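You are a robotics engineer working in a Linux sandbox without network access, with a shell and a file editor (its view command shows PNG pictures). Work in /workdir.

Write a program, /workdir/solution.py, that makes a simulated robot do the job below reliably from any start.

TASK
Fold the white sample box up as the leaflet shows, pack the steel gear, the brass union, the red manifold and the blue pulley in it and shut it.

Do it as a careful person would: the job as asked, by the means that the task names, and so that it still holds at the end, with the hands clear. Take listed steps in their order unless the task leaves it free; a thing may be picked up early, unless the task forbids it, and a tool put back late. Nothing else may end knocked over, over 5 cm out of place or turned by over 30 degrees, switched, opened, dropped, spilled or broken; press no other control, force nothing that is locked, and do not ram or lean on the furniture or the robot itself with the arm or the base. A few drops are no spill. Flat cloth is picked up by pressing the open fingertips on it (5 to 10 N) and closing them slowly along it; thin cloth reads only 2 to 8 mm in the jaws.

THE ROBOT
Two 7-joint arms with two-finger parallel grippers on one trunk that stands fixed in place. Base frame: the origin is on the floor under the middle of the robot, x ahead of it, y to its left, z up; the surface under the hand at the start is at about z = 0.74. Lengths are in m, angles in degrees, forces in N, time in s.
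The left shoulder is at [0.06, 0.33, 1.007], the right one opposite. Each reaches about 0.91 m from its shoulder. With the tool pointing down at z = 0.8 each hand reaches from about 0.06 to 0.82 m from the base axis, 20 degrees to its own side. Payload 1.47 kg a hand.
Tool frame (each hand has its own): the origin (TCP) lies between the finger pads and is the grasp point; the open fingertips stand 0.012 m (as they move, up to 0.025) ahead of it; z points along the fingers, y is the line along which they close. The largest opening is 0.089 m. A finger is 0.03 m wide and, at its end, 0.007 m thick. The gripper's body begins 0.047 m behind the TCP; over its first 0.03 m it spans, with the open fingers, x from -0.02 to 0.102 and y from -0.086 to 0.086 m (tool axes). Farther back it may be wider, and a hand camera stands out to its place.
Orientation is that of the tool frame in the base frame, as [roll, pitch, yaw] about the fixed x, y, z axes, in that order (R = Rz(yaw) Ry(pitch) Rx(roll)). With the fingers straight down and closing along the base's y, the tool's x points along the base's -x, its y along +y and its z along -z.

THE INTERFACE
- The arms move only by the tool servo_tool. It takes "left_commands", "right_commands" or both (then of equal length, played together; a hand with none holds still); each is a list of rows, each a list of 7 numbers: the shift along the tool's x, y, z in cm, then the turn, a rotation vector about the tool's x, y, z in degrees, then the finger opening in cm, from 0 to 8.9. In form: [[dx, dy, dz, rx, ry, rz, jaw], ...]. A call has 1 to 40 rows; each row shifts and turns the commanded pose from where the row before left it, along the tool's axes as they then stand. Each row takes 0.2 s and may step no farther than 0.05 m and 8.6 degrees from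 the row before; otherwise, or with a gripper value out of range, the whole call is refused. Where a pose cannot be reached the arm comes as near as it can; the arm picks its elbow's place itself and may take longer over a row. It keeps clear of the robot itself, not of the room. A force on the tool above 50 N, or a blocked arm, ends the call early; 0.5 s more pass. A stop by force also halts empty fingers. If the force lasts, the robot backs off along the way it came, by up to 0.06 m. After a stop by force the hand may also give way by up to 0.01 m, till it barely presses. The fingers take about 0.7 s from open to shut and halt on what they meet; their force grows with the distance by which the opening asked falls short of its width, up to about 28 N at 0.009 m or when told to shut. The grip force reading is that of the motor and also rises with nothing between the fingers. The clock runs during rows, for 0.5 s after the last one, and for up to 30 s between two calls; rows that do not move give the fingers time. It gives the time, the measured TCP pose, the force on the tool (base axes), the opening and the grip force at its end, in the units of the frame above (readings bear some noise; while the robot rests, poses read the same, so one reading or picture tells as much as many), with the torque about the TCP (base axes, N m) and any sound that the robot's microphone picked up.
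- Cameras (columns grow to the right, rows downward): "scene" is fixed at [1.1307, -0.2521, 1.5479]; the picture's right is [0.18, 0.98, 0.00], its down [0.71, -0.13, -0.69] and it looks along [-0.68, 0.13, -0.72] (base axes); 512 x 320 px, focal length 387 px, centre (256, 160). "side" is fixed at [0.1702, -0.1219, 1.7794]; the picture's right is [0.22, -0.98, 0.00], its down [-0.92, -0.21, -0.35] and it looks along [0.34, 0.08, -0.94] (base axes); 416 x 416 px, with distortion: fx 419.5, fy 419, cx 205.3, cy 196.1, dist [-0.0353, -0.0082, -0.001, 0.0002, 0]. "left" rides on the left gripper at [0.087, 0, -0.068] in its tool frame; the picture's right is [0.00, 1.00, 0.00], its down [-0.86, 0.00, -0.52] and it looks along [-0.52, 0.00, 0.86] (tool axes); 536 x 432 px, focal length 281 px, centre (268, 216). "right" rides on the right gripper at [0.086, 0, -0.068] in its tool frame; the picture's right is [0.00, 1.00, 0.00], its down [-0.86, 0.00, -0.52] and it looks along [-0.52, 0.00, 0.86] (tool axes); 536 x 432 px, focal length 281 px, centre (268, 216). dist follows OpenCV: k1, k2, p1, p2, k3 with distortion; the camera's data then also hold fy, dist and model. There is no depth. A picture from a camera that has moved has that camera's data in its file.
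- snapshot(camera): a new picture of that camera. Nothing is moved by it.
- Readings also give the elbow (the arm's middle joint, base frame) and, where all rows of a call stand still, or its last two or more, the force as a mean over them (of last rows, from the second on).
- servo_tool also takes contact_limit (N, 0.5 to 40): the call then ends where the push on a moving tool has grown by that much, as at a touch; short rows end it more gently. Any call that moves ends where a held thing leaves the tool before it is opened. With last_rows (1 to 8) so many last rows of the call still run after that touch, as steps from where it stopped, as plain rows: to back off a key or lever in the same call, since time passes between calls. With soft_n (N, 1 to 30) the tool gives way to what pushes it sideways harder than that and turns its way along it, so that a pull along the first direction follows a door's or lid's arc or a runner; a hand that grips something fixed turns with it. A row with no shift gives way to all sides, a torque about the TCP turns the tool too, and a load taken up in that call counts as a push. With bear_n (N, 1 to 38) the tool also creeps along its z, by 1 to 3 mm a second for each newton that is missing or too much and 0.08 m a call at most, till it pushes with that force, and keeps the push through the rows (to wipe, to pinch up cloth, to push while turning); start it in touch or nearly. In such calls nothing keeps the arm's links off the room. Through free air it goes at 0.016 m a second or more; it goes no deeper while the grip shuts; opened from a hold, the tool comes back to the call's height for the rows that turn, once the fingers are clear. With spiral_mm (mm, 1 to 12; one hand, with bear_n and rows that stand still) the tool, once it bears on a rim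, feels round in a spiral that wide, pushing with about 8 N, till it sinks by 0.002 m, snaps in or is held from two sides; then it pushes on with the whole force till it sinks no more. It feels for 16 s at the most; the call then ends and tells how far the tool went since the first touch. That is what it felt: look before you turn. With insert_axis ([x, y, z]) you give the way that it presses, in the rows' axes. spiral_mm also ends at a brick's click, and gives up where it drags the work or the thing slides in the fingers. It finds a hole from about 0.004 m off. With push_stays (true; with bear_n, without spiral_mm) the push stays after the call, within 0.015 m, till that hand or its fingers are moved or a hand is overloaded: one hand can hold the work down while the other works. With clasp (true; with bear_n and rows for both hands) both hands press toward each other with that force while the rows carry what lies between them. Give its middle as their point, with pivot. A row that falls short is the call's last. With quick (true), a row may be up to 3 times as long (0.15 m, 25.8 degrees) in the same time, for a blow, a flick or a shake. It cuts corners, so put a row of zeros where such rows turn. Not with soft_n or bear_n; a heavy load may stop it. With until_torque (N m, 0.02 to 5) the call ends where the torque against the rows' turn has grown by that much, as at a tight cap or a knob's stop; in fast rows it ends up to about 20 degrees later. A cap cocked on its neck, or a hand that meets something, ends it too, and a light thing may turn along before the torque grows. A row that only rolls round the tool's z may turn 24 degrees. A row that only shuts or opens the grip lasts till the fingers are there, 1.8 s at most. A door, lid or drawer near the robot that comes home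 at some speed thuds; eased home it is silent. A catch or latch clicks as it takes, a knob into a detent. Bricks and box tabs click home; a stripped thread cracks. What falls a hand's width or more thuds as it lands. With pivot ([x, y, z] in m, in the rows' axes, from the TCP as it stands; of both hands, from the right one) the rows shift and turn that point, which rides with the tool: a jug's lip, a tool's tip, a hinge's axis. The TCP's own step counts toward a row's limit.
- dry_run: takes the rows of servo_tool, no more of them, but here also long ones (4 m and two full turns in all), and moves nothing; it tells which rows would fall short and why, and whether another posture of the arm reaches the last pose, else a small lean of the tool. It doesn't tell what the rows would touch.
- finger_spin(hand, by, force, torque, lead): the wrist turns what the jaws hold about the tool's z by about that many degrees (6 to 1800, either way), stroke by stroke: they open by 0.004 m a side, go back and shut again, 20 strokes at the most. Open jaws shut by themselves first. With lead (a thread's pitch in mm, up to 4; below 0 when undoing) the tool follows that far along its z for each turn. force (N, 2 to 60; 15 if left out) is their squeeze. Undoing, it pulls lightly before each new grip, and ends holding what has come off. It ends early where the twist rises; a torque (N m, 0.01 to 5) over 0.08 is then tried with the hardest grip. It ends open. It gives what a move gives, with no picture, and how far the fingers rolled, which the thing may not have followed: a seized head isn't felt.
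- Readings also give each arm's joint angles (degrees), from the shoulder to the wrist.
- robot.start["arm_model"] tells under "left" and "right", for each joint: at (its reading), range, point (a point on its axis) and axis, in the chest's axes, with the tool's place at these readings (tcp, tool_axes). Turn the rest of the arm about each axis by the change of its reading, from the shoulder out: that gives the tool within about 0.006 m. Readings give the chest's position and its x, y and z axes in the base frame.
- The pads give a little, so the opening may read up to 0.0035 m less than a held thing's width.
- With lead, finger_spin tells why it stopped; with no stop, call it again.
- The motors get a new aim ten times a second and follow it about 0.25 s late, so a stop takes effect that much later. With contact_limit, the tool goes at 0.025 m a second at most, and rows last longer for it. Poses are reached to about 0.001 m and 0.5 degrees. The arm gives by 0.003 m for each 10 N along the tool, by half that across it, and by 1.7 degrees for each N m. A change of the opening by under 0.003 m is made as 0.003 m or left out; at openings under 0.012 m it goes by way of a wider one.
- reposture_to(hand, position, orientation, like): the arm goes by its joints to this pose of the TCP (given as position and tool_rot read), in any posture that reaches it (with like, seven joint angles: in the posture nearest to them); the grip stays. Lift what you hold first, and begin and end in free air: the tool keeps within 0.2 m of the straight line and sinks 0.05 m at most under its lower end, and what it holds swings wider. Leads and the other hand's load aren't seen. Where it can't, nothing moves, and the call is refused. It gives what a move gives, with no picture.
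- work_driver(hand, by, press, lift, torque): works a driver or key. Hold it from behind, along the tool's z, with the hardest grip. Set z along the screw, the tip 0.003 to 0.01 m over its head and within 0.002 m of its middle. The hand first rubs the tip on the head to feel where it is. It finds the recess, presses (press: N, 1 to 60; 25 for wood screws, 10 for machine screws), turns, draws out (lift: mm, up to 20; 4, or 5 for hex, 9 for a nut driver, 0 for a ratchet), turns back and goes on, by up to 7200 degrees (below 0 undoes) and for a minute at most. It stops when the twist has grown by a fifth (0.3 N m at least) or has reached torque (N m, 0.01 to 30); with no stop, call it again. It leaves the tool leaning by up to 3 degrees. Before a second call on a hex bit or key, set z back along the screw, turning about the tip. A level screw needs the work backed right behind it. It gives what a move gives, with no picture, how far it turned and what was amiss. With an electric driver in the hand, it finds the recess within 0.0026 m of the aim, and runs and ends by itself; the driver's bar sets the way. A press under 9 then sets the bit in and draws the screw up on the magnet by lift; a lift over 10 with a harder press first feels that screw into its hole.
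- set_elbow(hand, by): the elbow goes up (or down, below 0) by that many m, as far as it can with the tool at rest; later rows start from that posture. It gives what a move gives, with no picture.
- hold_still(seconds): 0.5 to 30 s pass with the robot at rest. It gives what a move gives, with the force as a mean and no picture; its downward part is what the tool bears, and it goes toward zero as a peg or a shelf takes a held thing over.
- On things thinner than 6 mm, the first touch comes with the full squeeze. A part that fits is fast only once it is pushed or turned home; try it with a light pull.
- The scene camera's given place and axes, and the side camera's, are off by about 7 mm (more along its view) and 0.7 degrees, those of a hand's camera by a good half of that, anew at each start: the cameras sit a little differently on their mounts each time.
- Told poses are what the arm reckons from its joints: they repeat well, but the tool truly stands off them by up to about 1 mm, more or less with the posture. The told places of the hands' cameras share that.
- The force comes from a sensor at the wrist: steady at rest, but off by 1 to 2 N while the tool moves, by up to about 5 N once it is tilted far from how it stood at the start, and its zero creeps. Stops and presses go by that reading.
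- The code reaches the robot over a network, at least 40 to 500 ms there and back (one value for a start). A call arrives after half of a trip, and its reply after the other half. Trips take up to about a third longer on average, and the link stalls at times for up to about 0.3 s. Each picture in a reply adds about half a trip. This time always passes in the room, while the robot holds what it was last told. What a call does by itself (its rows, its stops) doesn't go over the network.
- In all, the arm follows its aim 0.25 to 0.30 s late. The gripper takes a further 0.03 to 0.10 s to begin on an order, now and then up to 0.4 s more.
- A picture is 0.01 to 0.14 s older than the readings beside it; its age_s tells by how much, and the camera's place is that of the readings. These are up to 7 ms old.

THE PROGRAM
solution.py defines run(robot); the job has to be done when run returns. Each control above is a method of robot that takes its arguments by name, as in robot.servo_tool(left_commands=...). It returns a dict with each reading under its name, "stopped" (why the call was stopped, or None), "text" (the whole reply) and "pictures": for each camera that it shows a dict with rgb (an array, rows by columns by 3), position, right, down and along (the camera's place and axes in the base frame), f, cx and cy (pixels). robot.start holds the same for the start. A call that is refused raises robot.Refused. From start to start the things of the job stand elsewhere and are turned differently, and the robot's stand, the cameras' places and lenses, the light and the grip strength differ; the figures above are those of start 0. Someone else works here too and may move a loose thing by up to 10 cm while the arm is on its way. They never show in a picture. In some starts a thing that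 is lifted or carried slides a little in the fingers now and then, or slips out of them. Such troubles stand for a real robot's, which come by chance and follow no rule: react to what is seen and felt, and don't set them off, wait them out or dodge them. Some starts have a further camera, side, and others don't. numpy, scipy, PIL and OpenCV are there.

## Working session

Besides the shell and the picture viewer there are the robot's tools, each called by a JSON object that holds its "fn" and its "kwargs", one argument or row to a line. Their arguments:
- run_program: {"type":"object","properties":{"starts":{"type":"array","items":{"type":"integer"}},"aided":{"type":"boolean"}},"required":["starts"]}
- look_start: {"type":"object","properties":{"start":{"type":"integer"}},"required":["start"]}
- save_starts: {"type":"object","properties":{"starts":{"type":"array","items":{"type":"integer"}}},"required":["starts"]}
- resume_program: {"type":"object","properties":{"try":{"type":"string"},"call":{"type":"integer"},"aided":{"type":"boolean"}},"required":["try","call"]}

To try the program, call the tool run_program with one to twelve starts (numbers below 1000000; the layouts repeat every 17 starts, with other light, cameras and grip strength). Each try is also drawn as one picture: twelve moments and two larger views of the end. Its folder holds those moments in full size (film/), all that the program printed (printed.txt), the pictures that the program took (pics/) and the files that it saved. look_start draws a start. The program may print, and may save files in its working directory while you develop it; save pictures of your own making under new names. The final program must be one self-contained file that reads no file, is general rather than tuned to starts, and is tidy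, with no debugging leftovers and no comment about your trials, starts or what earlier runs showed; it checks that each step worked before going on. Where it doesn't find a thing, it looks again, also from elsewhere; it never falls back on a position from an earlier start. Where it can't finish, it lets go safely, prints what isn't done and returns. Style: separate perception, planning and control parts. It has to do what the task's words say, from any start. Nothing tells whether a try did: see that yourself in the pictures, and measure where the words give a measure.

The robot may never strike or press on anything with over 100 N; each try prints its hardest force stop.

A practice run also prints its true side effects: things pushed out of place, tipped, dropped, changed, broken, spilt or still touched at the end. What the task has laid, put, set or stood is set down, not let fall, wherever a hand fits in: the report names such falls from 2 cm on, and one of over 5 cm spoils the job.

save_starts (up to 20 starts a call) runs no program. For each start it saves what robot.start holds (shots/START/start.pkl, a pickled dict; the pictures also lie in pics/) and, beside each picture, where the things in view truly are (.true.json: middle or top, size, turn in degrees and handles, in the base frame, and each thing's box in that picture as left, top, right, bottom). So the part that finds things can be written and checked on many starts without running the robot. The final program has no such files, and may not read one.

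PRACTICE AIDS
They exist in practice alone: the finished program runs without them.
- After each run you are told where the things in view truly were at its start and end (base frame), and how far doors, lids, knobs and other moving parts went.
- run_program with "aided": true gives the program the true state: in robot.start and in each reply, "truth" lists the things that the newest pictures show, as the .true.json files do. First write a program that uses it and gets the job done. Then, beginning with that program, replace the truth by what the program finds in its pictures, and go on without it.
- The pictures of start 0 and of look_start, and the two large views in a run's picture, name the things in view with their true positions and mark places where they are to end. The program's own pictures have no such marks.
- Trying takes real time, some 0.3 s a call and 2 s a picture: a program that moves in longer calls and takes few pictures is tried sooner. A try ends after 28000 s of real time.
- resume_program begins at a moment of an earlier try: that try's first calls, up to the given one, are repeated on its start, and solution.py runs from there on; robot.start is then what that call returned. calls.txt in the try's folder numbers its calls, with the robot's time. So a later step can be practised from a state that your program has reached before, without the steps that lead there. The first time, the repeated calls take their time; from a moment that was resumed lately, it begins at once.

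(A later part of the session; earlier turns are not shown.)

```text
truly, at the end (base frame, m): white sample box middle [0.424, 0.073, 0.741], turned -6.0 degrees; steel gear middle [0.463, 0.103, 0.751], turned -98.0 degrees; white sample box inside top [0.424, 0.075, 0.743], turned -6.0 degrees; brass union middle [0.385, 0.04, 0.754], turned 174.0 degrees; red manifold middle [0.457, 0.034, 0.752], turned -6.0 degrees; blue pulley middle [0.368, 0.135, 0.752], turned -40.0 degrees; white sample box wall top middle [0.415, -0.02, 0.793], turned to 81.6 degrees (shut 90.0, open 0.0); white sample box front wall middle [0.414, -0.023, 0.767], turned to 89.5 degrees (shut 90.0, open 0.0); white sample box inner wall middle [0.415, -0.016, 0.768], turned to 97.5 degrees (shut 90.0, open 0.0); white sample box lid flap middle [0.415, -0.012, 0.765], turned to 88.2 degrees (shut 90.0, open 0.0); white sample box right front ear middle [0.477, -0.026, 0.767], turned to 89.6 degrees (shut 90.0, open 0.0); white sample box left front ear middle [0.353, -0.014, 0.767], turned to 89.6 degrees (shut 90.0, open 0.0); white sample box lid middle [0.424, 0.078, 0.789], turned to 92.1 degrees (shut 90.0, open 0.0); white sample box right lid wing middle [0.508, 0.067, 0.769], turned to 96.7 degrees (shut 90.0, open 0.0); white sample box left lid wing middle [0.338, 0.084, 0.769], turned to 91.9 degrees (shut 90.0, open 0.0); white sample box right side middle [0.515, 0.064, 0.767], turned to 89.4 degrees (shut 90.0, open 0.0)
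truly, parts that move: white sample box right side turns from 90 (shut) to 0 (open) degrees: 0 at the start, 0 to 158.2 on the way, 89.4 at the end; white sample box front wall turns from 90 (shut) to 0 (open) degrees: -0 at the start, -0 to 90.5 on the way, 89.5 at the end; white sample box wall top turns from 90 (shut) to 0 (open) degrees: -0 at the start, -0 to 97.8 on the way, 81.6 at the end; white sample box right front ear turns from 90 (shut) to 0 (open) degrees: -0 at the start, -70.2 to 162.3 on the way, 89.6 at the end; white sample box left side turns from 90 (shut) to 0 (open) degrees: 0 at the start, 0 to 158.4 on the way, 89.4 at the end; white sample box back wall turns from 90 (shut) to 0 (open) degrees: -0 at the start, -0 to 90.5 on the way, 90 at the end; white sample box inner wall turns from 90 (shut) to 0 (open) degrees: 0 at the start, 0 to 107.9 on the way, 97.5 at the end; white sample box right back ear turns from 90 (shut) to 0 (open) degrees: 0 at the start, -70.1 to 158.2 on the way, 89.6 at the end
INJECT blue pulley (-0.025, 0.025)
blue pulley: injected slip
The box is folded, packed and shut.
t 981 calls 493 real 1176 fS=89 FW=90 WT=82 fFE=90 NS~89 BW~90 IW=98 fBE~90 NFE=90 L=92 fW=97 NW=92 F=88 NBE~90

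start 26: the program ran to its end; ended at 1007 s after 489 calls; force stops 0; side effects: none; picture: runs/047_start26/film.png
truly, at the start (base frame, m): white sample box middle [0.441, 0.005, 0.741], turned -27.0 degrees; steel gear middle [0.3, -0.278, 0.748], turned -75.0 degrees; white sample box inside top [0.441, 0.007, 0.743], turned -27.0 degrees; brass union middle [0.532, -0.279, 0.751], turned 138.0 degrees; red manifold middle [0.376, -0.305, 0.749], turned -67.0 degrees; blue pulley middle [0.361, -0.423, 0.749], turned -14.0 degrees; white sample box right side middle [0.545, -0.048, 0.741], turned to 0.0 degrees (shut 90.0, open 0.0); white sample box front wall middle [0.385, -0.104, 0.741], turned to -0.0 degrees (shut 90.0, open 0.0); white sample box right front ear middle [0.489, -0.157, 0.741], turned to -0.0 degrees (shut 90.0, open 0.0); white sample box wall top middle [0.372, -0.129, 0.741], turned to -0.0 degrees (shut 90.0, open 0.0); white sample box back wall middle [0.496, 0.114, 0.741], turned to -0.0 degrees (shut 90.0, open 0.0); white sample box left side middle [0.336, 0.059, 0.741], turned to 0.0 degrees (shut 90.0, open 0.0); white sample box right back ear middle [0.6, 0.061, 0.741], turned to 0.0 degrees (shut 90.0, open 0.0); white sample box inner wall middle [0.359, -0.155, 0.741], turned to 0.0 degrees (shut 90.0, open 0.0); white sample box left front ear middle [0.281, -0.051, 0.741], turned to -0.0 degrees (shut 90.0, open 0.0); white sample box left back ear middle [0.392, 0.167, 0.741], turned to 0.0 degrees (shut 90.0, open 0.0)
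truly, at the end (base frame, m): white sample box middle [0.45, 0.02, 0.741], turned -7.0 degrees; steel gear middle [0.489, 0.048, 0.751], turned -98.0 degrees; white sample box inside top [0.451, 0.022, 0.743], turned -7.0 degrees; brass union middle [0.408, -0.01, 0.754], turned 172.0 degrees; red manifold middle [0.48, -0.019, 0.752], turned -8.0 degrees; blue pulley middle [0.42, 0.058, 0.752], turned 14.0 degrees; white sample box wall top middle [0.438, -0.073, 0.793], turned to 81.8 degrees (shut 90.0, open 0.0); white sample box front wall middle [0.438, -0.076, 0.767], turned to 89.5 degrees (shut 90.0, open 0.0); white sample box inner wall middle [0.439, -0.069, 0.768], turned to 97.3 degrees (shut 90.0, open 0.0); white sample box lid flap middle [0.439, -0.065, 0.765], turned to 87.8 degrees (shut 90.0, open 0.0); white sample box left front ear middle [0.377, -0.065, 0.767], turned to 89.6 degrees (shut 90.0, open 0.0); white sample box right front ear middle [0.5, -0.081, 0.767], turned to 89.6 degrees (shut 90.0, open 0.0); white sample box lid middle [0.451, 0.025, 0.789], turned to 92.4 degrees (shut 90.0, open 0.0); white sample box left lid wing middle [0.367, 0.033, 0.769], turned to 96.8 degrees (shut 90.0, open 0.0); white sample box right lid wing middle [0.535, 0.012, 0.769], turned to 95.5 degrees (shut 90.0, open 0.0); white sample box left side middle [0.36, 0.032, 0.767], turned to 89.6 degrees (shut 90.0, open 0.0)
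truly, parts that move: white sample box right side turns from 90 (shut) to 0 (open) degrees: 0 at the start, 0 to 158.7 on the way, 89.5 at the end; white sample box front wall turns from 90 (shut) to 0 (open) degrees: -0 at the start, -0 to 90.5 on the way, 89.5 at the end; white sample box right front ear turns from 90 (shut) to 0 (open) degrees: -0 at the start, -71.6 to 162 on the way, 89.6 at the end; white sample box wall top turns from 90 (shut) to 0 (open) degrees: -0 at the start, -0 to 97.8 on the way, 81.8 at the end; white sample box back wall turns from 90 (shut) to 0 (open) degrees: -0 at the start, -0.1 to 90.5 on the way, 89.7 at the end; white sample box left side turns from 90 (shut) to 0 (open) degrees: 0 at the start, 0 to 157.6 on the way, 89.6 at the end; white sample box right back ear turns from 90 (shut) to 0 (open) degrees: 0 at the start, -71.5 to 156.7 on the way, 89.6 at the end; white sample box inner wall turns from 90 (shut) to 0 (open) degrees: 0 at the start, 0 to 108.6 on the way, 97.3 at the end
INJECT red manifold (0, -0.14)
blue pulley: the blue pulley is no longer under the hand
The box is folded, packed and shut.
t 1006 calls 489 real 1199 fS~90 FW=90 fFE=90 WT=82 BW~90 NS=90 fBE~90 IW=97 NFE=90 NBE~90 NW=97 L=92 F=88 fW=96

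start 33: the program ran to its end; ended at 1109 s after 522 calls; force stops 0; side effects: sample gear was dropped, not set down; steel gear was let fall 7 cm into its place; picture: runs/047_start33/film.png
truly, at the start (base frame, m): white sample box middle [0.48, -0.027, 0.741], turned 23.0 degrees; steel gear middle [0.552, -0.305, 0.748], turned 66.0 degrees; white sample box inside top [0.48, -0.026, 0.743], turned 23.0 degrees; brass union middle [0.623, -0.24, 0.751], turned -169.0 degrees; red manifold middle [0.437, -0.488, 0.749], turned -50.0 degrees; blue pulley middle [0.406, -0.281, 0.749], turned -96.0 degrees; white sample box left back ear middle [0.325, 0.039, 0.741], turned to 0.0 degrees (shut 90.0, open 0.0); white sample box back wall middle [0.433, 0.085, 0.741], turned to 0.0 degrees (shut 90.0, open 0.0); white sample box left side middle [0.373, -0.073, 0.741], turned to 0.0 degrees (shut 90.0, open 0.0); white sample box left lid wing middle [0.287, 0.154, 0.741], turned to 0.0 degrees (shut 90.0, open 0.0); white sample box lid middle [0.387, 0.193, 0.741], turned to 0.0 degrees (shut 90.0, open 0.0); white sample box right back ear middle [0.54, 0.131, 0.741], turned to 0.0 degrees (shut 90.0, open 0.0); white sample box left front ear middle [0.421, -0.186, 0.741], turned to -0.0 degrees (shut 90.0, open 0.0); white sample box right side middle [0.588, 0.019, 0.741], turned to 0.0 degrees (shut 90.0, open 0.0); white sample box front wall middle [0.528, -0.14, 0.741], turned to -0.0 degrees (shut 90.0, open 0.0); white sample box inner wall middle [0.551, -0.192, 0.741], turned to 0.0 degrees (shut 90.0, open 0.0)
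truly, at the end (base frame, m): white sample box middle [0.476, 0.042, 0.741], turned -1.0 degrees; steel gear middle [0.42, -0.014, 0.751], turned 71.0 degrees; brass union middle [0.512, 0.076, 0.754], turned 0.0 degrees; blue pulley middle [0.441, 0.076, 0.752], turned -110.0 degrees; white sample box wall top middle [0.475, -0.052, 0.793], turned to 82.0 degrees (shut 90.0, open 0.0); white sample box front wall middle [0.475, -0.055, 0.767], turned to 89.5 degrees (shut 90.0, open 0.0); white sample box inner wall middle [0.475, -0.048, 0.768], turned to 97.1 degrees (shut 90.0, open 0.0); white sample box lid flap middle [0.475, -0.044, 0.765], turned to 85.4 degrees (shut 90.0, open 0.0); white sample box right front ear middle [0.538, -0.052, 0.767], turned to 89.6 degrees (shut 90.0, open 0.0); white sample box left front ear middle [0.413, -0.051, 0.767], turned to 89.6 degrees (shut 90.0, open 0.0); white sample box lid middle [0.476, 0.049, 0.789], turned to 94.4 degrees (shut 90.0, open 0.0); white sample box right lid wing middle [0.561, 0.045, 0.769], turned to 95.3 degrees (shut 90.0, open 0.0); white sample box left lid wing middle [0.391, 0.047, 0.769], turned to 94.8 degrees (shut 90.0, open 0.0); white sample box right side middle [0.568, 0.041, 0.767], turned to 89.6 degrees (shut 90.0, open 0.0); white sample box left side middle [0.385, 0.042, 0.767], turned to 89.6 degrees (shut 90.0, open 0.0); white sample box back wall middle [0.477, 0.139, 0.767], turned to 87.7 degrees (shut 90.0, open 0.0)
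truly, parts that move: white sample box left back ear turns from 90 (shut) to 0 (open) degrees: 0 at the start, -64 to 159.2 on the way, 89.6 at the end; white sample box back wall turns from 90 (shut) to 0 (open) degrees: 0 at the start, -0.1 to 90.5 on the way, 87.7 at the end; white sample box left side turns from 90 (shut) to 0 (open) degrees: 0 at the start, 0 to 156.3 on the way, 89.6 at the end; white sample box left lid wing turns from 90 (shut) to 0 (open) degrees: 0 at the start, 0 to 159.3 on the way, 94.8 at the end; white sample box lid turns from 90 (shut) to 0 (open) degrees: 0 at the start, -1.9 to 94.4 on the way, 94.4 at the end; white sample box right back ear turns from 90 (shut) to 0 (open) degrees: 0 at the start, -70.8 to 159.1 on the way, 89.6 at the end; white sample box left front ear turns from 90 (shut) to 0 (open) degrees: -0 at the start, -64 to 163.7 on the way, 89.6 at the end; white sample box right side turns from 90 (shut) to 0 (open) degrees: 0 at the start, 0 to 158.5 on the way, 89.6 at the end
folding the far side: the pad slid off the edge of the far side
folding the far wing: the pad slid off the edge of the far wing
INJECT steel gear (-0.09, -0.09)
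steel gear: injected slip
brass union: the part slipped out of the fingers
The box is folded, packed and shut.
t 1108 calls 522 real 1286 NBE~90 BW~88 NS~90 NW=95 L=94 fBE~90 NFE=90 fS=90 FW=90 IW=97 fW=95 WT=82 F=85 fFE=90

start 29: the program ran to its end; ended at 1094 s after 491 calls; force stops 0; side effects: none; picture: runs/047_start29/film.png
truly, at the start (base frame, m): white sample box middle [0.602, 0.074, 0.741], turned -8.0 degrees; steel gear middle [0.63, -0.246, 0.748], turned 160.0 degrees; white sample box inside top [0.602, 0.076, 0.743], turned -8.0 degrees; brass union middle [0.723, -0.12, 0.751], turned -92.0 degrees; red manifold middle [0.516, -0.173, 0.749], turned 79.0 degrees; blue pulley middle [0.713, -0.215, 0.749], turned 161.0 degrees; white sample box left side middle [0.486, 0.09, 0.741], turned to 0.0 degrees (shut 90.0, open 0.0); white sample box left back ear middle [0.503, 0.211, 0.741], turned to 0.0 degrees (shut 90.0, open 0.0); white sample box left front ear middle [0.47, -0.031, 0.741], turned to -0.0 degrees (shut 90.0, open 0.0); white sample box back wall middle [0.619, 0.196, 0.741], turned to -0.0 degrees (shut 90.0, open 0.0); white sample box inner wall middle [0.578, -0.104, 0.741], turned to 0.0 degrees (shut 90.0, open 0.0); white sample box left lid wing middle [0.529, 0.329, 0.741], turned to 0.0 degrees (shut 90.0, open 0.0); white sample box wall top middle [0.582, -0.075, 0.741], turned to -0.0 degrees (shut 90.0, open 0.0); white sample box front wall middle [0.586, -0.047, 0.741], turned to -0.0 degrees (shut 90.0, open 0.0); white sample box lid middle [0.635, 0.311, 0.741], turned to 0.0 degrees (shut 90.0, open 0.0); white sample box right side middle [0.718, 0.058, 0.741], turned to 0.0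 degrees (shut 90.0, open 0.0)
truly, at the end (base frame, m): white sample box middle [0.472, 0.04, 0.741], turned 0.0 degrees; steel gear middle [0.508, 0.073, 0.751], turned 144.0 degrees; white sample box inside top [0.472, 0.042, 0.743], turned 0.0 degrees; brass union middle [0.436, 0.006, 0.754], turned 180.0 degrees; red manifold middle [0.506, 0.005, 0.752], turned 0.0 degrees; blue pulley middle [0.434, 0.072, 0.752], turned 146.0 degrees; white sample box wall top middle [0.472, -0.053, 0.793], turned to 81.0 degrees (shut 90.0, open 0.0); white sample box front wall middle [0.472, -0.057, 0.767], turned to 89.5 degrees (shut 90.0, open 0.0); white sample box inner wall middle [0.472, -0.049, 0.768], turned to 98.1 degrees (shut 90.0, open 0.0); white sample box lid flap middle [0.472, -0.045, 0.765], turned to 85.4 degrees (shut 90.0, open 0.0); white sample box left front ear middle [0.41, -0.053, 0.767], turned to 89.6 degrees (shut 90.0, open 0.0); white sample box right front ear middle [0.534, -0.053, 0.767], turned to 89.6 degrees (shut 90.0, open 0.0); white sample box lid middle [0.472, 0.047, 0.789], turned to 94.4 degrees (shut 90.0, open 0.0); white sample box right lid wing middle [0.557, 0.045, 0.769], turned to 96.0 degrees (shut 90.0, open 0.0); white sample box left lid wing middle [0.386, 0.044, 0.769], turned to 94.4 degrees (shut 90.0, open 0.0); white sample box left side middle [0.38, 0.04, 0.767], turned to 89.6 degrees (shut 90.0, open 0.0)
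truly, parts that move: white sample box left side turns from 90 (shut) to 0 (open) degrees: 0 at the start, 0 to 157.5 on the way, 89.6 at the end; white sample box left back ear turns from 90 (shut) to 0 (open) degrees: 0 at the start, -68 to 159.6 on the way, 89.5 at the end; white sample box left front ear turns from 90 (shut) to 0 (open) degrees: -0 at the start, -68.1 to 163.2 on the way, 89.6 at the end; white sample box back wall turns from 90 (shut) to 0 (open) degrees: -0 at the start, -0.1 to 90.5 on the way, 87.7 at the end; white sample box inner wall turns from 90 (shut) to 0 (open) degrees: 0 at the start, 0 to 108.7 on the way, 98.1 at the end; white sample box left lid wing turns from 90 (shut) to 0 (open) degrees: 0 at the start, 0 to 158.6 on the way, 94.4 at the end; white sample box wall top turns from 90 (shut) to 0 (open) degrees: -0 at the start, -0.1 to 97.7 on the way, 81 at the end; white sample box front wall turns from 90 (shut) to 0 (open) degrees: -0 at the start, -0.1 to 90.5 on the way, 89.5 at the end
red manifold: the red manifold is no longer under the hand
INJECT shove before fold_ears
The box is folded, packed and shut.
t 1093 calls 491 real 1279 NS=90 NBE~90 NFE=90 BW~88 IW=98 NW=94 WT=81 FW=90 L=94 fS~90 F=85 fFE=90 fW=96 fBE~90

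start 30: the program ran to its end; ended at 960 s after 469 calls; force stops 0; side effects: brass union was let fall 5 cm into its place; red manifold was let fall 4 cm into its place; picture: runs/047_start30/film.png
truly, at the start (base frame, m): white sample box middle [0.518, 0.129, 0.741], turned 15.0 degrees; steel gear middle [0.532, -0.147, 0.748], turned 149.0 degrees; white sample box inside top [0.518, 0.131, 0.743], turned 15.0 degrees; brass union middle [0.486, -0.221, 0.751], turned -26.0 degrees; red manifold middle [0.803, -0.149, 0.749], turned 103.0 degrees; blue pulley middle [0.527, -0.361, 0.749], turned -170.0 degrees; white sample box left side middle [0.405, 0.099, 0.741], turned to 0.0 degrees (shut 90.0, open 0.0); white sample box left back ear middle [0.374, 0.216, 0.741], turned to 0.0 degrees (shut 90.0, open 0.0); white sample box back wall middle [0.487, 0.247, 0.741], turned to 0.0 degrees (shut 90.0, open 0.0); white sample box left front ear middle [0.437, -0.02, 0.741], turned to -0.0 degrees (shut 90.0, open 0.0); white sample box front wall middle [0.55, 0.011, 0.741], turned to -0.0 degrees (shut 90.0, open 0.0); white sample box right side middle [0.632, 0.159, 0.741], turned to 0.0 degrees (shut 90.0, open 0.0); white sample box left lid wing middle [0.352, 0.336, 0.741], turned to 0.0 degrees (shut 90.0, open 0.0); white sample box right back ear middle [0.6, 0.277, 0.741], turned to 0.0 degrees (shut 90.0, open 0.0); white sample box lid middle [0.456, 0.36, 0.741], turned to 0.0 degrees (shut 90.0, open 0.0); white sample box wall top middle [0.558, -0.017, 0.741], turned to 0.0 degrees (shut 90.0, open 0.0)
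truly, at the end (base frame, m): white sample box middle [0.495, 0.107, 0.741], turned 1.0 degrees; steel gear middle [0.511, 0.095, 0.751], turned 135.0 degrees; brass union middle [0.44, 0.034, 0.754], turned 1.0 degrees; red manifold middle [0.511, 0.034, 0.758], turned -180.0 degrees; blue pulley middle [0.438, 0.095, 0.752], turned -170.0 degrees; white sample box wall top middle [0.497, 0.013, 0.792], turned to 91.0 degrees (shut 90.0, open 0.0); white sample box front wall middle [0.497, 0.01, 0.767], turned to 89.4 degrees (shut 90.0, open 0.0); white sample box inner wall middle [0.497, 0.017, 0.767], turned to 88.2 degrees (shut 90.0, open 0.0); white sample box lid flap middle [0.497, 0.022, 0.765], turned to 85.4 degrees (shut 90.0, open 0.0); white sample box left front ear middle [0.435, 0.012, 0.767], turned to 89.6 degrees (shut 90.0, open 0.0); white sample box right front ear middle [0.56, 0.015, 0.767], turned to 89.6 degrees (shut 90.0, open 0.0); white sample box lid middle [0.495, 0.114, 0.789], turned to 94.4 degrees (shut 90.0, open 0.0); white sample box left lid wing middle [0.41, 0.109, 0.769], turned to 95.5 degrees (shut 90.0, open 0.0); white sample box right lid wing middle [0.58, 0.113, 0.769], turned to 96.0 degrees (shut 90.0, open 0.0); white sample box left side middle [0.403, 0.105, 0.767], turned to 89.6 degrees (shut 90.0, open 0.0); white sample box right side middle [0.587, 0.109, 0.767], turned to 89.6 degrees (shut 90.0, open 0.0)
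truly, parts that move: white sample box left side turns from 90 (shut) to 0 (open) degrees: 0 at the start, 0 to 157.6 on the way, 89.6 at the end; white sample box left back ear turns from 90 (shut) to 0 (open) degrees: 0 at the start, -68 to 159.5 on the way, 89.5 at the end; white sample box back wall turns from 90 (shut) to 0 (open) degrees: 0 at the start, 0 to 90.5 on the way, 87.7 at the end; white sample box left front ear turns from 90 (shut) to 0 (open) degrees: -0 at the start, -68.1 to 163.8 on the way, 89.6 at the end; white sample box front wall turns from 90 (shut) to 0 (open) degrees: -0 at the start, -0 to 90.6 on the way, 89.4 at the end; white sample box right side turns from 90 (shut) to 0 (open) degrees: 0 at the start, 0 to 158.7 on the way, 89.6 at the end; white sample box left lid wing turns from 90 (shut) to 0 (open) degrees: 0 at the start, 0 to 160.2 on the way, 95.5 at the end; white sample box right back ear turns from 90 (shut) to 0 (open) degrees: 0 at the start, -71.6 to 158.9 on the way, 89.5 at the end
INJECT shove before pack
The box is folded, packed and shut.
t 959 calls 469 real 1141 NS=90 NBE~90 BW~88 NFE=90 FW=89 fS~90 NW=96 fBE~90 L=94 WT=91 fW=96 IW=88 F=85 fFE=90

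start 31: the program ran to its end; ended at 1077 s after 462 calls; force stops 0; side effects: none; picture: runs/047_start31/film.png
truly, at the start (base frame, m): white sample box middle [0.499, 0.113, 0.741], turned -1.0 degrees; steel gear middle [0.381, -0.194, 0.748], turned -68.0 degrees; white sample box inside top [0.499, 0.115, 0.743], turned -1.0 degrees; brass union middle [0.499, -0.322, 0.751], turned -174.0 degrees; red manifold middle [0.493, -0.144, 0.749], turned 37.0 degrees; blue pulley middle [0.579, -0.279, 0.749], turned -67.0 degrees; white sample box left side middle [0.382, 0.116, 0.741], turned to 0.0 degrees (shut 90.0, open 0.0); white sample box left front ear middle [0.38, -0.007, 0.741], turned to -0.0 degrees (shut 90.0, open 0.0); white sample box front wall middle [0.497, -0.009, 0.741], turned to -0.0 degrees (shut 90.0, open 0.0); white sample box wall top middle [0.496, -0.038, 0.741], turned to -0.0 degrees (shut 90.0, open 0.0); white sample box inner wall middle [0.496, -0.066, 0.741], turned to 0.0 degrees (shut 90.0, open 0.0); white sample box left back ear middle [0.385, 0.237, 0.741], turned to 0.0 degrees (shut 90.0, open 0.0); white sample box back wall middle [0.502, 0.236, 0.741], turned to -0.0 degrees (shut 90.0, open 0.0); white sample box right side middle [0.616, 0.111, 0.741], turned to 0.0 degrees (shut 90.0, open 0.0); white sample box right front ear middle [0.614, -0.011, 0.741], turned to -0.0 degrees (shut 90.0, open 0.0); white sample box right back ear middle [0.619, 0.233, 0.741], turned to 0.0 degrees (shut 90.0, open 0.0)
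truly, at the end (base frame, m): white sample box middle [0.466, 0.059, 0.741], turned 0.0 degrees; steel gear middle [0.496, 0.095, 0.751], turned -97.0 degrees; white sample box inside top [0.466, 0.061, 0.743], turned 0.0 degrees; brass union middle [0.429, 0.023, 0.754], turned 180.0 degrees; red manifold middle [0.501, 0.023, 0.752], turned -1.0 degrees; blue pulley middle [0.43, 0.092, 0.752], turned -68.0 degrees; white sample box wall top middle [0.466, -0.034, 0.793], turned to 81.4 degrees (shut 90.0, open 0.0); white sample box front wall middle [0.466, -0.038, 0.767], turned to 89.5 degrees (shut 90.0, open 0.0); white sample box inner wall middle [0.466, -0.031, 0.768], turned to 97.7 degrees (shut 90.0, open 0.0); white sample box lid flap middle [0.466, -0.026, 0.765], turned to 85.4 degrees (shut 90.0, open 0.0); white sample box left front ear middle [0.404, -0.034, 0.767], turned to 89.6 degrees (shut 90.0, open 0.0); white sample box right front ear middle [0.529, -0.034, 0.767], turned to 89.6 degrees (shut 90.0, open 0.0); white sample box lid middle [0.466, 0.066, 0.789], turned to 94.4 degrees (shut 90.0, open 0.0); white sample box left lid wing middle [0.381, 0.063, 0.769], turned to 94.5 degrees (shut 90.0, open 0.0); white sample box right lid wing middle [0.551, 0.063, 0.769], turned to 96.0 degrees (shut 90.0, open 0.0); white sample box left side middle [0.375, 0.059, 0.767], turned to 89.6 degrees (shut 90.0, open 0.0)
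truly, parts that move: white sample box left side turns from 90 (shut) to 0 (open) degrees: 0 at the start, 0 to 156.4 on the way, 89.6 at the end; white sample box left front ear turns from 90 (shut) to 0 (open) degrees: -0 at the start, -64.1 to 164 on the way, 89.6 at the end; white sample box front wall turns from 90 (shut) to 0 (open) degrees: -0 at the start, -0 to 90.5 on the way, 89.5 at the end; white sample box wall top turns from 90 (shut) to 0 (open) degrees: -0 at the start, -0 to 98 on the way, 81.4 at the end; white sample box inner wall turns from 90 (shut) to 0 (open) degrees: 0 at the start, 0 to 108.6 on the way, 97.7 at the end; white sample box left back ear turns from 90 (shut) to 0 (open) degrees: 0 at the start, -64.1 to 159.7 on the way, 89.5 at the end; white sample box back wall turns from 90 (shut) to 0 (open) degrees: -0 at the start, -0.1 to 90.5 on the way, 87.7 at the end; white sample box right side turns from 90 (shut) to 0 (open) degrees: 0 at the start, 0 to 158.2 on the way, 89.6 at the end
INJECT red manifold (-0.05, 0.03)
red manifold: injected slip
red manifold: the fingers met something beside the red manifold
red manifold: the fingers met something beside the red manifold
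The box is folded, packed and shut.
t 1076 calls 462 real 1263 NS=90 NFE=90 FW=90 WT=81 IW=98 NBE~90 BW~88 fS~90 fFE=90 fBE~90 L=94 NW=94 fW=96 F=85

start 7: the program ran to its end; ended at 901 s after 470 calls; force stops 0; side effects: none; picture: runs/047_start7/film.png
truly, at the start (base frame, m): white sample box middle [0.574, -0.013, 0.741], turned 26.0 degrees; steel gear middle [0.734, -0.262, 0.748], turned -72.0 degrees; white sample box inside top [0.573, -0.011, 0.743], turned 26.0 degrees; brass union middle [0.637, -0.296, 0.751], turned -88.0 degrees; red manifold middle [0.609, -0.378, 0.749], turned 74.0 degrees; blue pulley middle [0.507, -0.343, 0.749], turned -134.0 degrees; white sample box left back ear middle [0.415, 0.044, 0.741], turned to 0.0 degrees (shut 90.0, open 0.0); white sample box left lid wing middle [0.371, 0.157, 0.741], turned to 0.0 degrees (shut 90.0, open 0.0); white sample box left side middle [0.469, -0.065, 0.741], turned to 0.0 degrees (shut 90.0, open 0.0); white sample box back wall middle [0.52, 0.097, 0.741], turned to -0.0 degrees (shut 90.0, open 0.0); white sample box lid middle [0.468, 0.202, 0.741], turned to 0.0 degrees (shut 90.0, open 0.0); white sample box left front ear middle [0.524, -0.175, 0.741], turned to -0.0 degrees (shut 90.0, open 0.0); white sample box right back ear middle [0.625, 0.148, 0.741], turned to 0.0 degrees (shut 90.0, open 0.0); white sample box lid flap middle [0.418, 0.302, 0.741], turned to 0.0 degrees (shut 90.0, open 0.0); white sample box right lid wing middle [0.563, 0.252, 0.741], turned to 0.0 degrees (shut 90.0, open 0.0); white sample box right side middle [0.679, 0.039, 0.741], turned to 0.0 degrees (shut 90.0, open 0.0)
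truly, at the end (base frame, m): white sample box middle [0.514, 0.003, 0.741], turned 2.0 degrees; steel gear middle [0.549, 0.038, 0.751], turned -146.0 degrees; brass union middle [0.48, -0.032, 0.754], turned -178.0 degrees; red manifold middle [0.55, -0.032, 0.752], turned 2.0 degrees; blue pulley middle [0.479, 0.035, 0.752], turned -132.0 degrees; white sample box wall top middle [0.517, -0.091, 0.793], turned to 80.8 degrees (shut 90.0, open 0.0); white sample box front wall middle [0.517, -0.094, 0.767], turned to 89.5 degrees (shut 90.0, open 0.0); white sample box inner wall middle [0.517, -0.087, 0.768], turned to 98.3 degrees (shut 90.0, open 0.0); white sample box lid flap middle [0.517, -0.084, 0.765], turned to 88.2 degrees (shut 90.0, open 0.0); white sample box right front ear middle [0.579, -0.089, 0.767], turned to 89.6 degrees (shut 90.0, open 0.0); white sample box left front ear middle [0.454, -0.093, 0.767], turned to 89.6 degrees (shut 90.0, open 0.0); white sample box lid middle [0.514, 0.008, 0.789], turned to 92.1 degrees (shut 90.0, open 0.0); white sample box right lid wing middle [0.599, 0.007, 0.769], turned to 95.8 degrees (shut 90.0, open 0.0); white sample box left lid wing middle [0.429, 0.002, 0.769], turned to 96.3 degrees (shut 90.0, open 0.0); white sample box right side middle [0.606, 0.005, 0.767], turned to 89.4 degrees (shut 90.0, open 0.0); white sample box left side middle [0.422, 0.0, 0.767], turned to 89.4 degrees (shut 90.0, open 0.0)
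truly, parts that move: white sample box left back ear turns from 90 (shut) to 0 (open) degrees: 0 at the start, -68.3 to 160.2 on the way, 89.6 at the end; white sample box left lid wing turns from 90 (shut) to 0 (open) degrees: 0 at the start, 0 to 161.2 on the way, 96.3 at the end; white sample box left side turns from 90 (shut) to 0 (open) degrees: 0 at the start, 0 to 157.7 on the way, 89.4 at the end; white sample box back wall turns from 90 (shut) to 0 (open) degrees: -0 at the start, -0.1 to 90.5 on the way, 90 at the end; white sample box lid turns from 90 (shut) to 0 (open) degrees: 0 at the start, -1.9 to 92.1 on the way, 92.1 at the end; white sample box left front ear turns from 90 (shut) to 0 (open) degrees: -0 at the start, -68.3 to 167.3 on the way, 89.6 at the end; white sample box right back ear turns from 90 (shut) to 0 (open) degrees: 0 at the start, -70.4 to 157.6 on the way, 89.6 at the end; white sample box lid flap turns from 90 (shut) to 0 (open) degrees: 0 at the start, 0 to 110.2 on the way, 88.2 at the end
steel gear: the part slipped out of the fingers
The box is folded, packed and shut.
t 901 calls 470 real 1126 NBE~90 NW=96 NS~89 BW~90 L=92 NFE=90 fBE~90 F=88 fW=96 fS=89 WT=81 IW=98 FW=90 fFE=90

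start 11: the program ran to its end; ended at 854 s after 419 calls; force stops 0; side effects: none; picture: runs/047_start11/film.png
truly, at the start (base frame, m): white sample box middle [0.458, 0.055, 0.741], turned -12.0 degrees; steel gear middle [0.481, -0.219, 0.748], turned -174.0 degrees; white sample box inside top [0.459, 0.056, 0.743], turned -12.0 degrees; brass union middle [0.295, -0.245, 0.751], turned 102.0 degrees; red manifold middle [0.617, -0.21, 0.749], turned -114.0 degrees; blue pulley middle [0.507, -0.312, 0.749], turned 7.0 degrees; white sample box left side middle [0.344, 0.079, 0.741], turned to 0.0 degrees (shut 90.0, open 0.0); white sample box left front ear middle [0.319, -0.041, 0.741], turned to -0.0 degrees (shut 90.0, open 0.0); white sample box front wall middle [0.434, -0.065, 0.741], turned to -0.0 degrees (shut 90.0, open 0.0); white sample box wall top middle [0.428, -0.093, 0.741], turned to -0.0 degrees (shut 90.0, open 0.0); white sample box inner wall middle [0.422, -0.121, 0.741], turned to 0.0 degrees (shut 90.0, open 0.0); white sample box left back ear middle [0.369, 0.198, 0.741], turned to 0.0 degrees (shut 90.0, open 0.0); white sample box back wall middle [0.483, 0.174, 0.741], turned to -0.0 degrees (shut 90.0, open 0.0); white sample box right side middle [0.573, 0.031, 0.741], turned to 0.0 degrees (shut 90.0, open 0.0); white sample box right front ear middle [0.548, -0.089, 0.741], turned to -0.0 degrees (shut 90.0, open 0.0); white sample box right back ear middle [0.598, 0.15, 0.741], turned to 0.0 degrees (shut 90.0, open 0.0)
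truly, at the end (base frame, m): white sample box middle [0.46, 0.062, 0.741], turned -3.0 degrees; steel gear middle [0.497, 0.093, 0.751], turned 168.0 degrees; white sample box inside top [0.46, 0.064, 0.743], turned -3.0 degrees; brass union middle [0.421, 0.029, 0.754], turned -2.0 degrees; red manifold middle [0.492, 0.025, 0.752], turned 177.0 degrees; blue pulley middle [0.425, 0.096, 0.752], turned 4.0 degrees; white sample box wall top middle [0.455, -0.031, 0.793], turned to 82.0 degrees (shut 90.0, open 0.0); white sample box front wall middle [0.455, -0.035, 0.767], turned to 89.5 degrees (shut 90.0, open 0.0); white sample box inner wall middle [0.455, -0.028, 0.768], turned to 97.1 degrees (shut 90.0, open 0.0); white sample box lid flap middle [0.456, -0.023, 0.765], turned to 85.8 degrees (shut 90.0, open 0.0); white sample box left front ear middle [0.393, -0.028, 0.767], turned to 89.6 degrees (shut 90.0, open 0.0); white sample box right front ear middle [0.518, -0.034, 0.767], turned to 89.6 degrees (shut 90.0, open 0.0); white sample box lid middle [0.46, 0.069, 0.789], turned to 94.1 degrees (shut 90.0, open 0.0); white sample box left lid wing middle [0.376, 0.07, 0.769], turned to 97.2 degrees (shut 90.0, open 0.0); white sample box right lid wing middle [0.545, 0.062, 0.769], turned to 94.7 degrees (shut 90.0, open 0.0); white sample box left side middle [0.368, 0.066, 0.767], turned to 89.5 degrees (shut 90.0, open 0.0)
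truly, parts that move: white sample box left side turns from 90 (shut) to 0 (open) degrees: 0 at the start, 0 to 157.7 on the way, 89.5 at the end; white sample box left front ear turns from 90 (shut) to 0 (open) degrees: -0 at the start, -68.4 to 162.3 on the way, 89.6 at the end; white sample box front wall turns from 90 (shut) to 0 (open) degrees: -0 at the start, -0 to 90.5 on the way, 89.5 at the end; white sample box wall top turns from 90 (shut) to 0 (open) degrees: -0 at the start, -0 to 97.5 on the way, 82 at the end; white sample box inner wall turns from 90 (shut) to 0 (open) degrees: 0 at the start, 0 to 109.8 on the way, 97.1 at the end; white sample box left back ear turns from 90 (shut) to 0 (open) degrees: 0 at the start, -68.3 to 159.5 on the way, 89.5 at the end; white sample box back wall turns from 90 (shut) to 0 (open) degrees: -0 at the start, -0 to 90.5 on the way, 88 at the end; white sample box right side turns from 90 (shut) to 0 (open) degrees: 0 at the start, 0 to 158.8 on the way, 89.5 at the end
The box is folded, packed and shut.
t 853 calls 419 real 1047 NS=90 NFE=90 FW=90 WT=82 IW=97 NBE~90 BW~88 fS~90 fFE=90 fBE~90 L=94 NW=97 F=86 fW=95
```

```bash
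cd /workdir; n=$(grep -n 'INJECT' runs/047_start17/log.txt | cut -d: -f1); tail -n +$((n-8)) runs/047_start17/log.txt | sed -E 's/(NS|NBE|IW|NFE|FW|fS|WT|fBE|fFE)[=~]-?[0-9]+ ?//g' | cut -c1-230 | head -70; grep -h 'bare' runs/047_*/log.txt | awk '{print $3,$4,$2}' | sort | awk '{a[$1" "$2]=a[$1" "$2]" "$3} END{for(k in a) print k,a[k]}'
```

```text
376 snap right
   agreement 0.65
377 735 hold<swing_lid_up  |r [1.4 -94.5 65.7] F[0.5 -1.1 0.3] w0 o178 s51 | 470 37 -2.0 BW~18 NW~96 F=58 L=-1 fW~96 
378 737 touch<hold_down  |r [1.3 -94.1 54.9] F[0.7 -1.7 1.4] w0 o183 s51 | 470 37 -2.0 BW~18 NW~96 F=58 L=-1 fW~96 STOP stopped in row 1 (right hand): the force on the tool changed by as much as was asked; the 
379 739 hold_down<hold  |r [1.4 -94.0 54.4] F[0.0 -0.3 14.6] w0 o182 s50 | 470 37 -2.0 BW~18 NW~96 F=58 L=-1 fW~96 
380 740 swing_lid_up<repeat  |l [-2.3 377.8 14.5] F[-0.7 -0.1 0.8] w0 o0 s54 | 470 37 -2.0 BW~18 NW=96 F=58 L=-1 fW~96 
381 748 swing_lid_up<repeat  |l [-0.4 41.9 158.9] F[-1.3 1.1 0.8] w0 o0 s52 | 470 37 -2.0 BW~18 NW=96 F=58 L=31 fW=96 
382 750 let_go<swing_lid_up  |r [1.3 -94.9 74.0] F[0.1 -1.3 0.4] w0 o174 s51 | 470 37 -2.0 BW~18 NW=96 F=58 L=31 fW=96 
## INJECT no tucker
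383 752 shut_lid<repeat  |r [1.5 -213.6 116.5] F[0.1 -0.9 0.6] w0 o111 s44 | 470 37 -2.0 BW=90 NW=96 F=58 L=31 fW=96 
384 756 shut_lid<repeat  |l [-0.5 -17.9 74.2] F[-0.5 -0.0 1.5] w0 o0 s52 | 470 37 -2.0 BW=90 NW=96 F=58 L=82 fW=96 
385 757 shut_lid<repeat  |l [-0.2 -18.6 67.9] F[-2.2 0.4 2.8] w0 o0 s52 | 470 37 -2.0 BW=90 NW=96 F=48 L=85 fW=96 
386 758 shut_lid<repeat  |l [0.2 -19.1 66.0] F[-2.8 1.7 6.7] w0 o0 s52 | 470 37 -2.0 BW=90 NW=96 F=36 L=86 fW=96 
387 759 shut_lid<repeat  |l [0.4 -19.3 64.2] F[-4.9 2.6 12.3] w0 o0 s52 | 470 37 -2.0 BW=90 NW=96 F=23 L=87 fW=96 
388 760 shut_lid<repeat  |l [-0.7 -19.7 72.6] F[-1.3 0.6 0.8] w0 o0 s52 | 470 37 -2.0 BW~90 NW=96 F=44 L=83 fW=96 
389 762 shut_lid<repeat  |l [-0.3 30.6 173.7] F[-1.1 -0.1 0.4] w0 o0 s53 | 470 37 -2.0 BW=70 NW=96 F=45 L=57 fW=96 
390 765 travel<views_from  |l [-1.9 322.9 218.2] F[-0.6 -0.2 0.4] w0 o0 s56 |r [0.8 -142.5 218.1] F[0.3 -0.9 0.5] w0 o135 s54 | 470 37 -2.0 BW~70 NW=96 F=45 L=50 fW=96 
391 snap left
392 snap right
   agreement 0.79
   agreement 0.77
## look 470 36 -2.0 err 0.2 -0.9 0.0 FW 90/90 WT 90/81 IW 90/98 BW 52/~70 L 48/50 F 60/45 fS 90/89 fW 96/96 fBE 80/~90 fFE 90/90 NS 90/~89 NW 96/96 NBE 82/~90 NFE 90/90
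393 769 travel<hover  |l [0.3 532.5 113.9] F[-0.8 -0.5 0.9] w0 o0 s79 |r [1.0 -204.3 120.0] F[-0.2 -1.4 0.3] w0 o112 s44 | 470 37 -2.0 BW~70 NW=96 F=45 L~50 fW=96 
394 772 travel<hover  |l [-0.2 422.6 93.7] F[-1.0 -0.3 0.3] w0 o0 s61 |r [1.3 -94.9 100.4] F[-0.3 -0.8 0.6] w0 o161 s51 | 470 37 -2.0 BW~70 NW=96 F=45 L~50 fW=96 
395 snap left
396 snap right
   agreement 0.51
397 774 travel<part_hands  |l [0.5 532.3 113.1] F[-0.6 -0.0 0.4] w0 o0 s79 |r [0.4 -204.8 119.5] F[0.5 -0.8 0.5] w0 o113 s44 | 470 37 -2.0 BW~70 NW=96 F=45 L~50 fW=96 
398 777 travel<views_from  |l [-0.1 322.3 217.6] F[-0.8 0.1 0.3] w0 o0 s56 |r [0.6 -144.9 217.2] F[0.5 -1.3 0.8] w0 o135 s54 | 470 37 -2.0 BW~70 NW=96 F=45 L=50 fW=96 
399 snap left
400 snap right
   agreement 0.81
   agreement 0.81
## look 470 36 -1.9 err 0.3 -0.9 0.1 FW 90/90 WT 90/81 IW 90/98 BW 52/~70 L 48/50 F 60/45 fS 90/~89 fW 95/96 fBE 80/~90 fFE 90/90 NS 90/89 NW 96/96 NBE 81/~90 NFE 90/90
401 781 travel<hover  |l [-0.8 531.7 115.8] F[-1.1 -0.1 0.5] w0 o0 s79 |r [1.6 -203.4 119.9] F[-0.1 -1.3 0.4] w0 o114 s44 | 470 37 -2.0 BW~70 NW=96 F=45 L~50 fW=96 
402 783 travel<hover  |l [-0.5 423.8 94.7] F[-0.7 -0.3 0.4] w0 o0 s61 |r [0.6 -93.1 100.6] F[0.2 -1.0 0.5] w0 o160 s52 | 470 37 -2.0 BW~70 NW=96 F=45 L~50 fW=96 
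403 784 hold<swing_lid_up  |r [0.8 -93.2 64.5] F[0.5 -0.2 0.9] w0 o177 s51 | 470 37 -2.0 BW~70 NW=96 F~45 L~50 fW=96 
404 786 touch<hold_down  |r [0.8 -93.7 55.0] F[-0.1 -1.9 1.9] w0 o181 s50 | 470 37 -2.0 BW~70 NW~96 F~45 L~50 fW=96 STOP stopped in row 1 (right hand): the force on the tool changed by as much as was asked; the 
405 788 hold_down<hold  |r [0.9 -93.3 54.5] F[-1.7 -1.9 16.5] w0 o181 s50 | 470 37 -2.0 BW~70 NW~96 F~45 L~50 fW=96 
406 790 hold_down<hold  |r [0.8 -93.3 54.6] F[0.0 -0.6 15.2] w0 o180 s50 | 470 37 -2.0 BW~70 NW~96 F~45 L~50 fW=96 
407 791 swing_lid_up<repeat  |l [-0.4 378.7 14.8] F[-1.1 0.2 0.4] w0 o0 s55 | 470 37 -2.0 BW~70 NW~96 F~45 L~50 fW=96 
408 799 swing_lid_up<repeat  |l [0.5 51.5 163.3] F[-2.3 10.8 9.2] w0 o0 s52 | 472 34 -3.0 BW~70 NW=96 F=45 L=60 fW=96 
409 801 let_go<swing_lid_up  |r [0.8 -89.2 74.7] F[0.2 -0.6 0.6] w0 o171 s50 | 471 29 -3.0 BW~70 NW=96 F=45 L=60 fW=96 
410 802 shut_lid<shut_lid  |r [1.9 -146.3 83.0] F[0.3 -1.1 0.7] w0 o144 s46 | 471 29 -3.0 BW=66 NW=96 F=45 L=60 fW=96 
   MOVED white sample box [0.471, 0.029, 0.741] [0.47, -0.062, 0.741] -3.0 -1.0
   MOVED steel gear [0.508, 0.061, 0.751] [0.506, -0.028, 0.751] -15.0 -13.0
   MOVED brass union [0.432, -0.004, 0.754] [0.432, -0.093, 0.754] -3.0 -1.0
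   MOVED red manifold [0.502, -0.009, 0.752] [0.503, -0.098, 0.752] -3.0 -1.0
   MOVED blue pulley [0.437, 0.064, 0.752] [0.435, -0.026, 0.752] -33.0 -31.0
411 805 shut_lid<shut_lid  |l [-1.7 90.8 101.0] F[-0.7 1.4 4.1] w0 o0 s52 | 470 -62 -1.0 BW=66 NW=96 F=45 L=59 fW=95 
   MOVED white sample box [0.47, -0.062, 0.741] [0.468, -0.097, 0.741] -1.0 -2.0
   MOVED steel gear [0.506, -0.028, 0.751] [0.505, -0.061, 0.751] -13.0 -14.0
   MOVED brass union [0.432, -0.093, 0.754] [0.43, -0.123, 0.754] -1.0 -2.0
   MOVED red manifold [0.503, -0.098, 0.752] [0.501, -0.131, 0.752] -1.0 -1.0
   MOVED blue pulley [0.435, -0.026, 0.752] [0.433, -0.059, 0.752] -31.0 -32.0
412 809 shut_lid<shut_lid  |r [-2.2 35.8 62.5] F[0.4 -1.0 0.7] w0 o176 s50 | 468 -97 -2.0 BW=50 NW=96 F=58 L=56 fW=95 
413 812 shut_lid<shut_lid  |l [-2.8 136.6 73.4] F[-1.1 2.5 3.5] w0 o0 s52 | 468 -116 -2.0 BW=42 NW=96 F=43 L=64 fW=95 
414 813 shut_lid<shut_lid  |r [-2.9 -1.9 76.6] F[-0.1 -1.3 0.6] w0 o146 s46 | 468 -116 -2.0 BW=48 NW=96 F~43 L=57 fW=95 
415 814 shut_lid<shut_lid  |l [-3.6 134.4 65.4] F[-0.9 -0.0 0.6] w0 o0 s52 | 468 -116 -2.0 BW=51 NW=96 F~43 L=56 fW=95 
416 815 shut_lid<shut_lid  |l [-4.1 134.5 60.8] F[-1.1 0.3 1.1] w0 o0 s52 | 468 -116 -2.0 BW=53 NW=96 F~43 L=56 fW~95 
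417 817 shut_lid<shut_lid  |l [-3.9 133.9 56.6] F[-1.1 0.6 1.5] w0 o0 s52 | 468 -116 -2.0 BW=55 NW=96 F~43 L=56 fW~95 
418 818 shut_lid<shut_lid  |l [-3.8 134.1 54.0] F[-0.9 0.3 1.3] w0 o0 s52 | 468 -116 -2.0 BW=56 NW=96 F~43 L=56 fW~95 
419 819 shut_lid<shut_lid  |l [-2.7 133.9 52.7] F[-0.4 1.4 2.1] w0 o0 s52 | 468 -116 -2.0 BW=57 NW=96 F~43 L=56 fW~95 
420 820 shut_lid<shut_lid  |l [-3.0 134.1 51.2] F[-0.5 2.3 3.8] w0 o0 s52 | 468 -116 -2.0 BW=57 NW=96 F~43 L=56 fW~95 
421 821 shut_lid<shut_lid  |l [-2.8 133.9 48.7] F[-1.4 2.8 3.8] w0 o0 s52 | 468 -116 -2.0 BW=58 NW=96 F~43 L=55 fW=95 
422 822 shut_lid<shut_lid  |l [-2.9 134.7 46.7] F[-0.7 2.4 3.8] w0 o0 s52 | 468 -116 -2.0 BW=59 NW=96 F~43 L=54 fW=95 
423 823 shut_lid<shut_lid  |l [-3.5 132.9 59.7] F[-1.3 0.4 0.6] w0 o0 s52 | 468 -116 -2.0 BW=56 NW=96 F~43 L=52 fW~95 
424 824 shut_lid<shut_lid  |l [-3.8 182.9 160.5] F[-1.4 -0.5 0.5] w0 o0 s52 | 468 -116 -2.0 BW~56 NW=96 F=45 L=51 fW~95 
425 828 travel<views_from  |l [-4.0 475.3 218.8] F[-1.3 0.2 0.2] w0 o0 s56 |r [-2.6 9.5 217.8] F[0.6 -1.2 0.8] w0 o134 s54 | 468 -116 -2.0 BW~56 NW=96 F=45 L=51 fW=95 
426 snap left
brass union  0.08 0.08 0.11 0.12 0.13 0.14 0.19 0.24 0.25 0.35 0.36 0.36 0.39
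blue pulley  0.00 0.00 0.00 0.00 0.00 0.00 0.00 0.00 0.00 0.01 1.00
steel gear  0.00 0.02 0.03 0.03 0.04 0.04 0.05 0.05 0.06 0.06 0.07 0.07 0.08 0.08
red manifold  0.02 0.02 0.02 0.02 0.02 0.02 0.03 0.03 0.03 0.03 0.03 0.04 0.04 0.04 0.04 0.04 0.04 0.04 0.04 1.00
```

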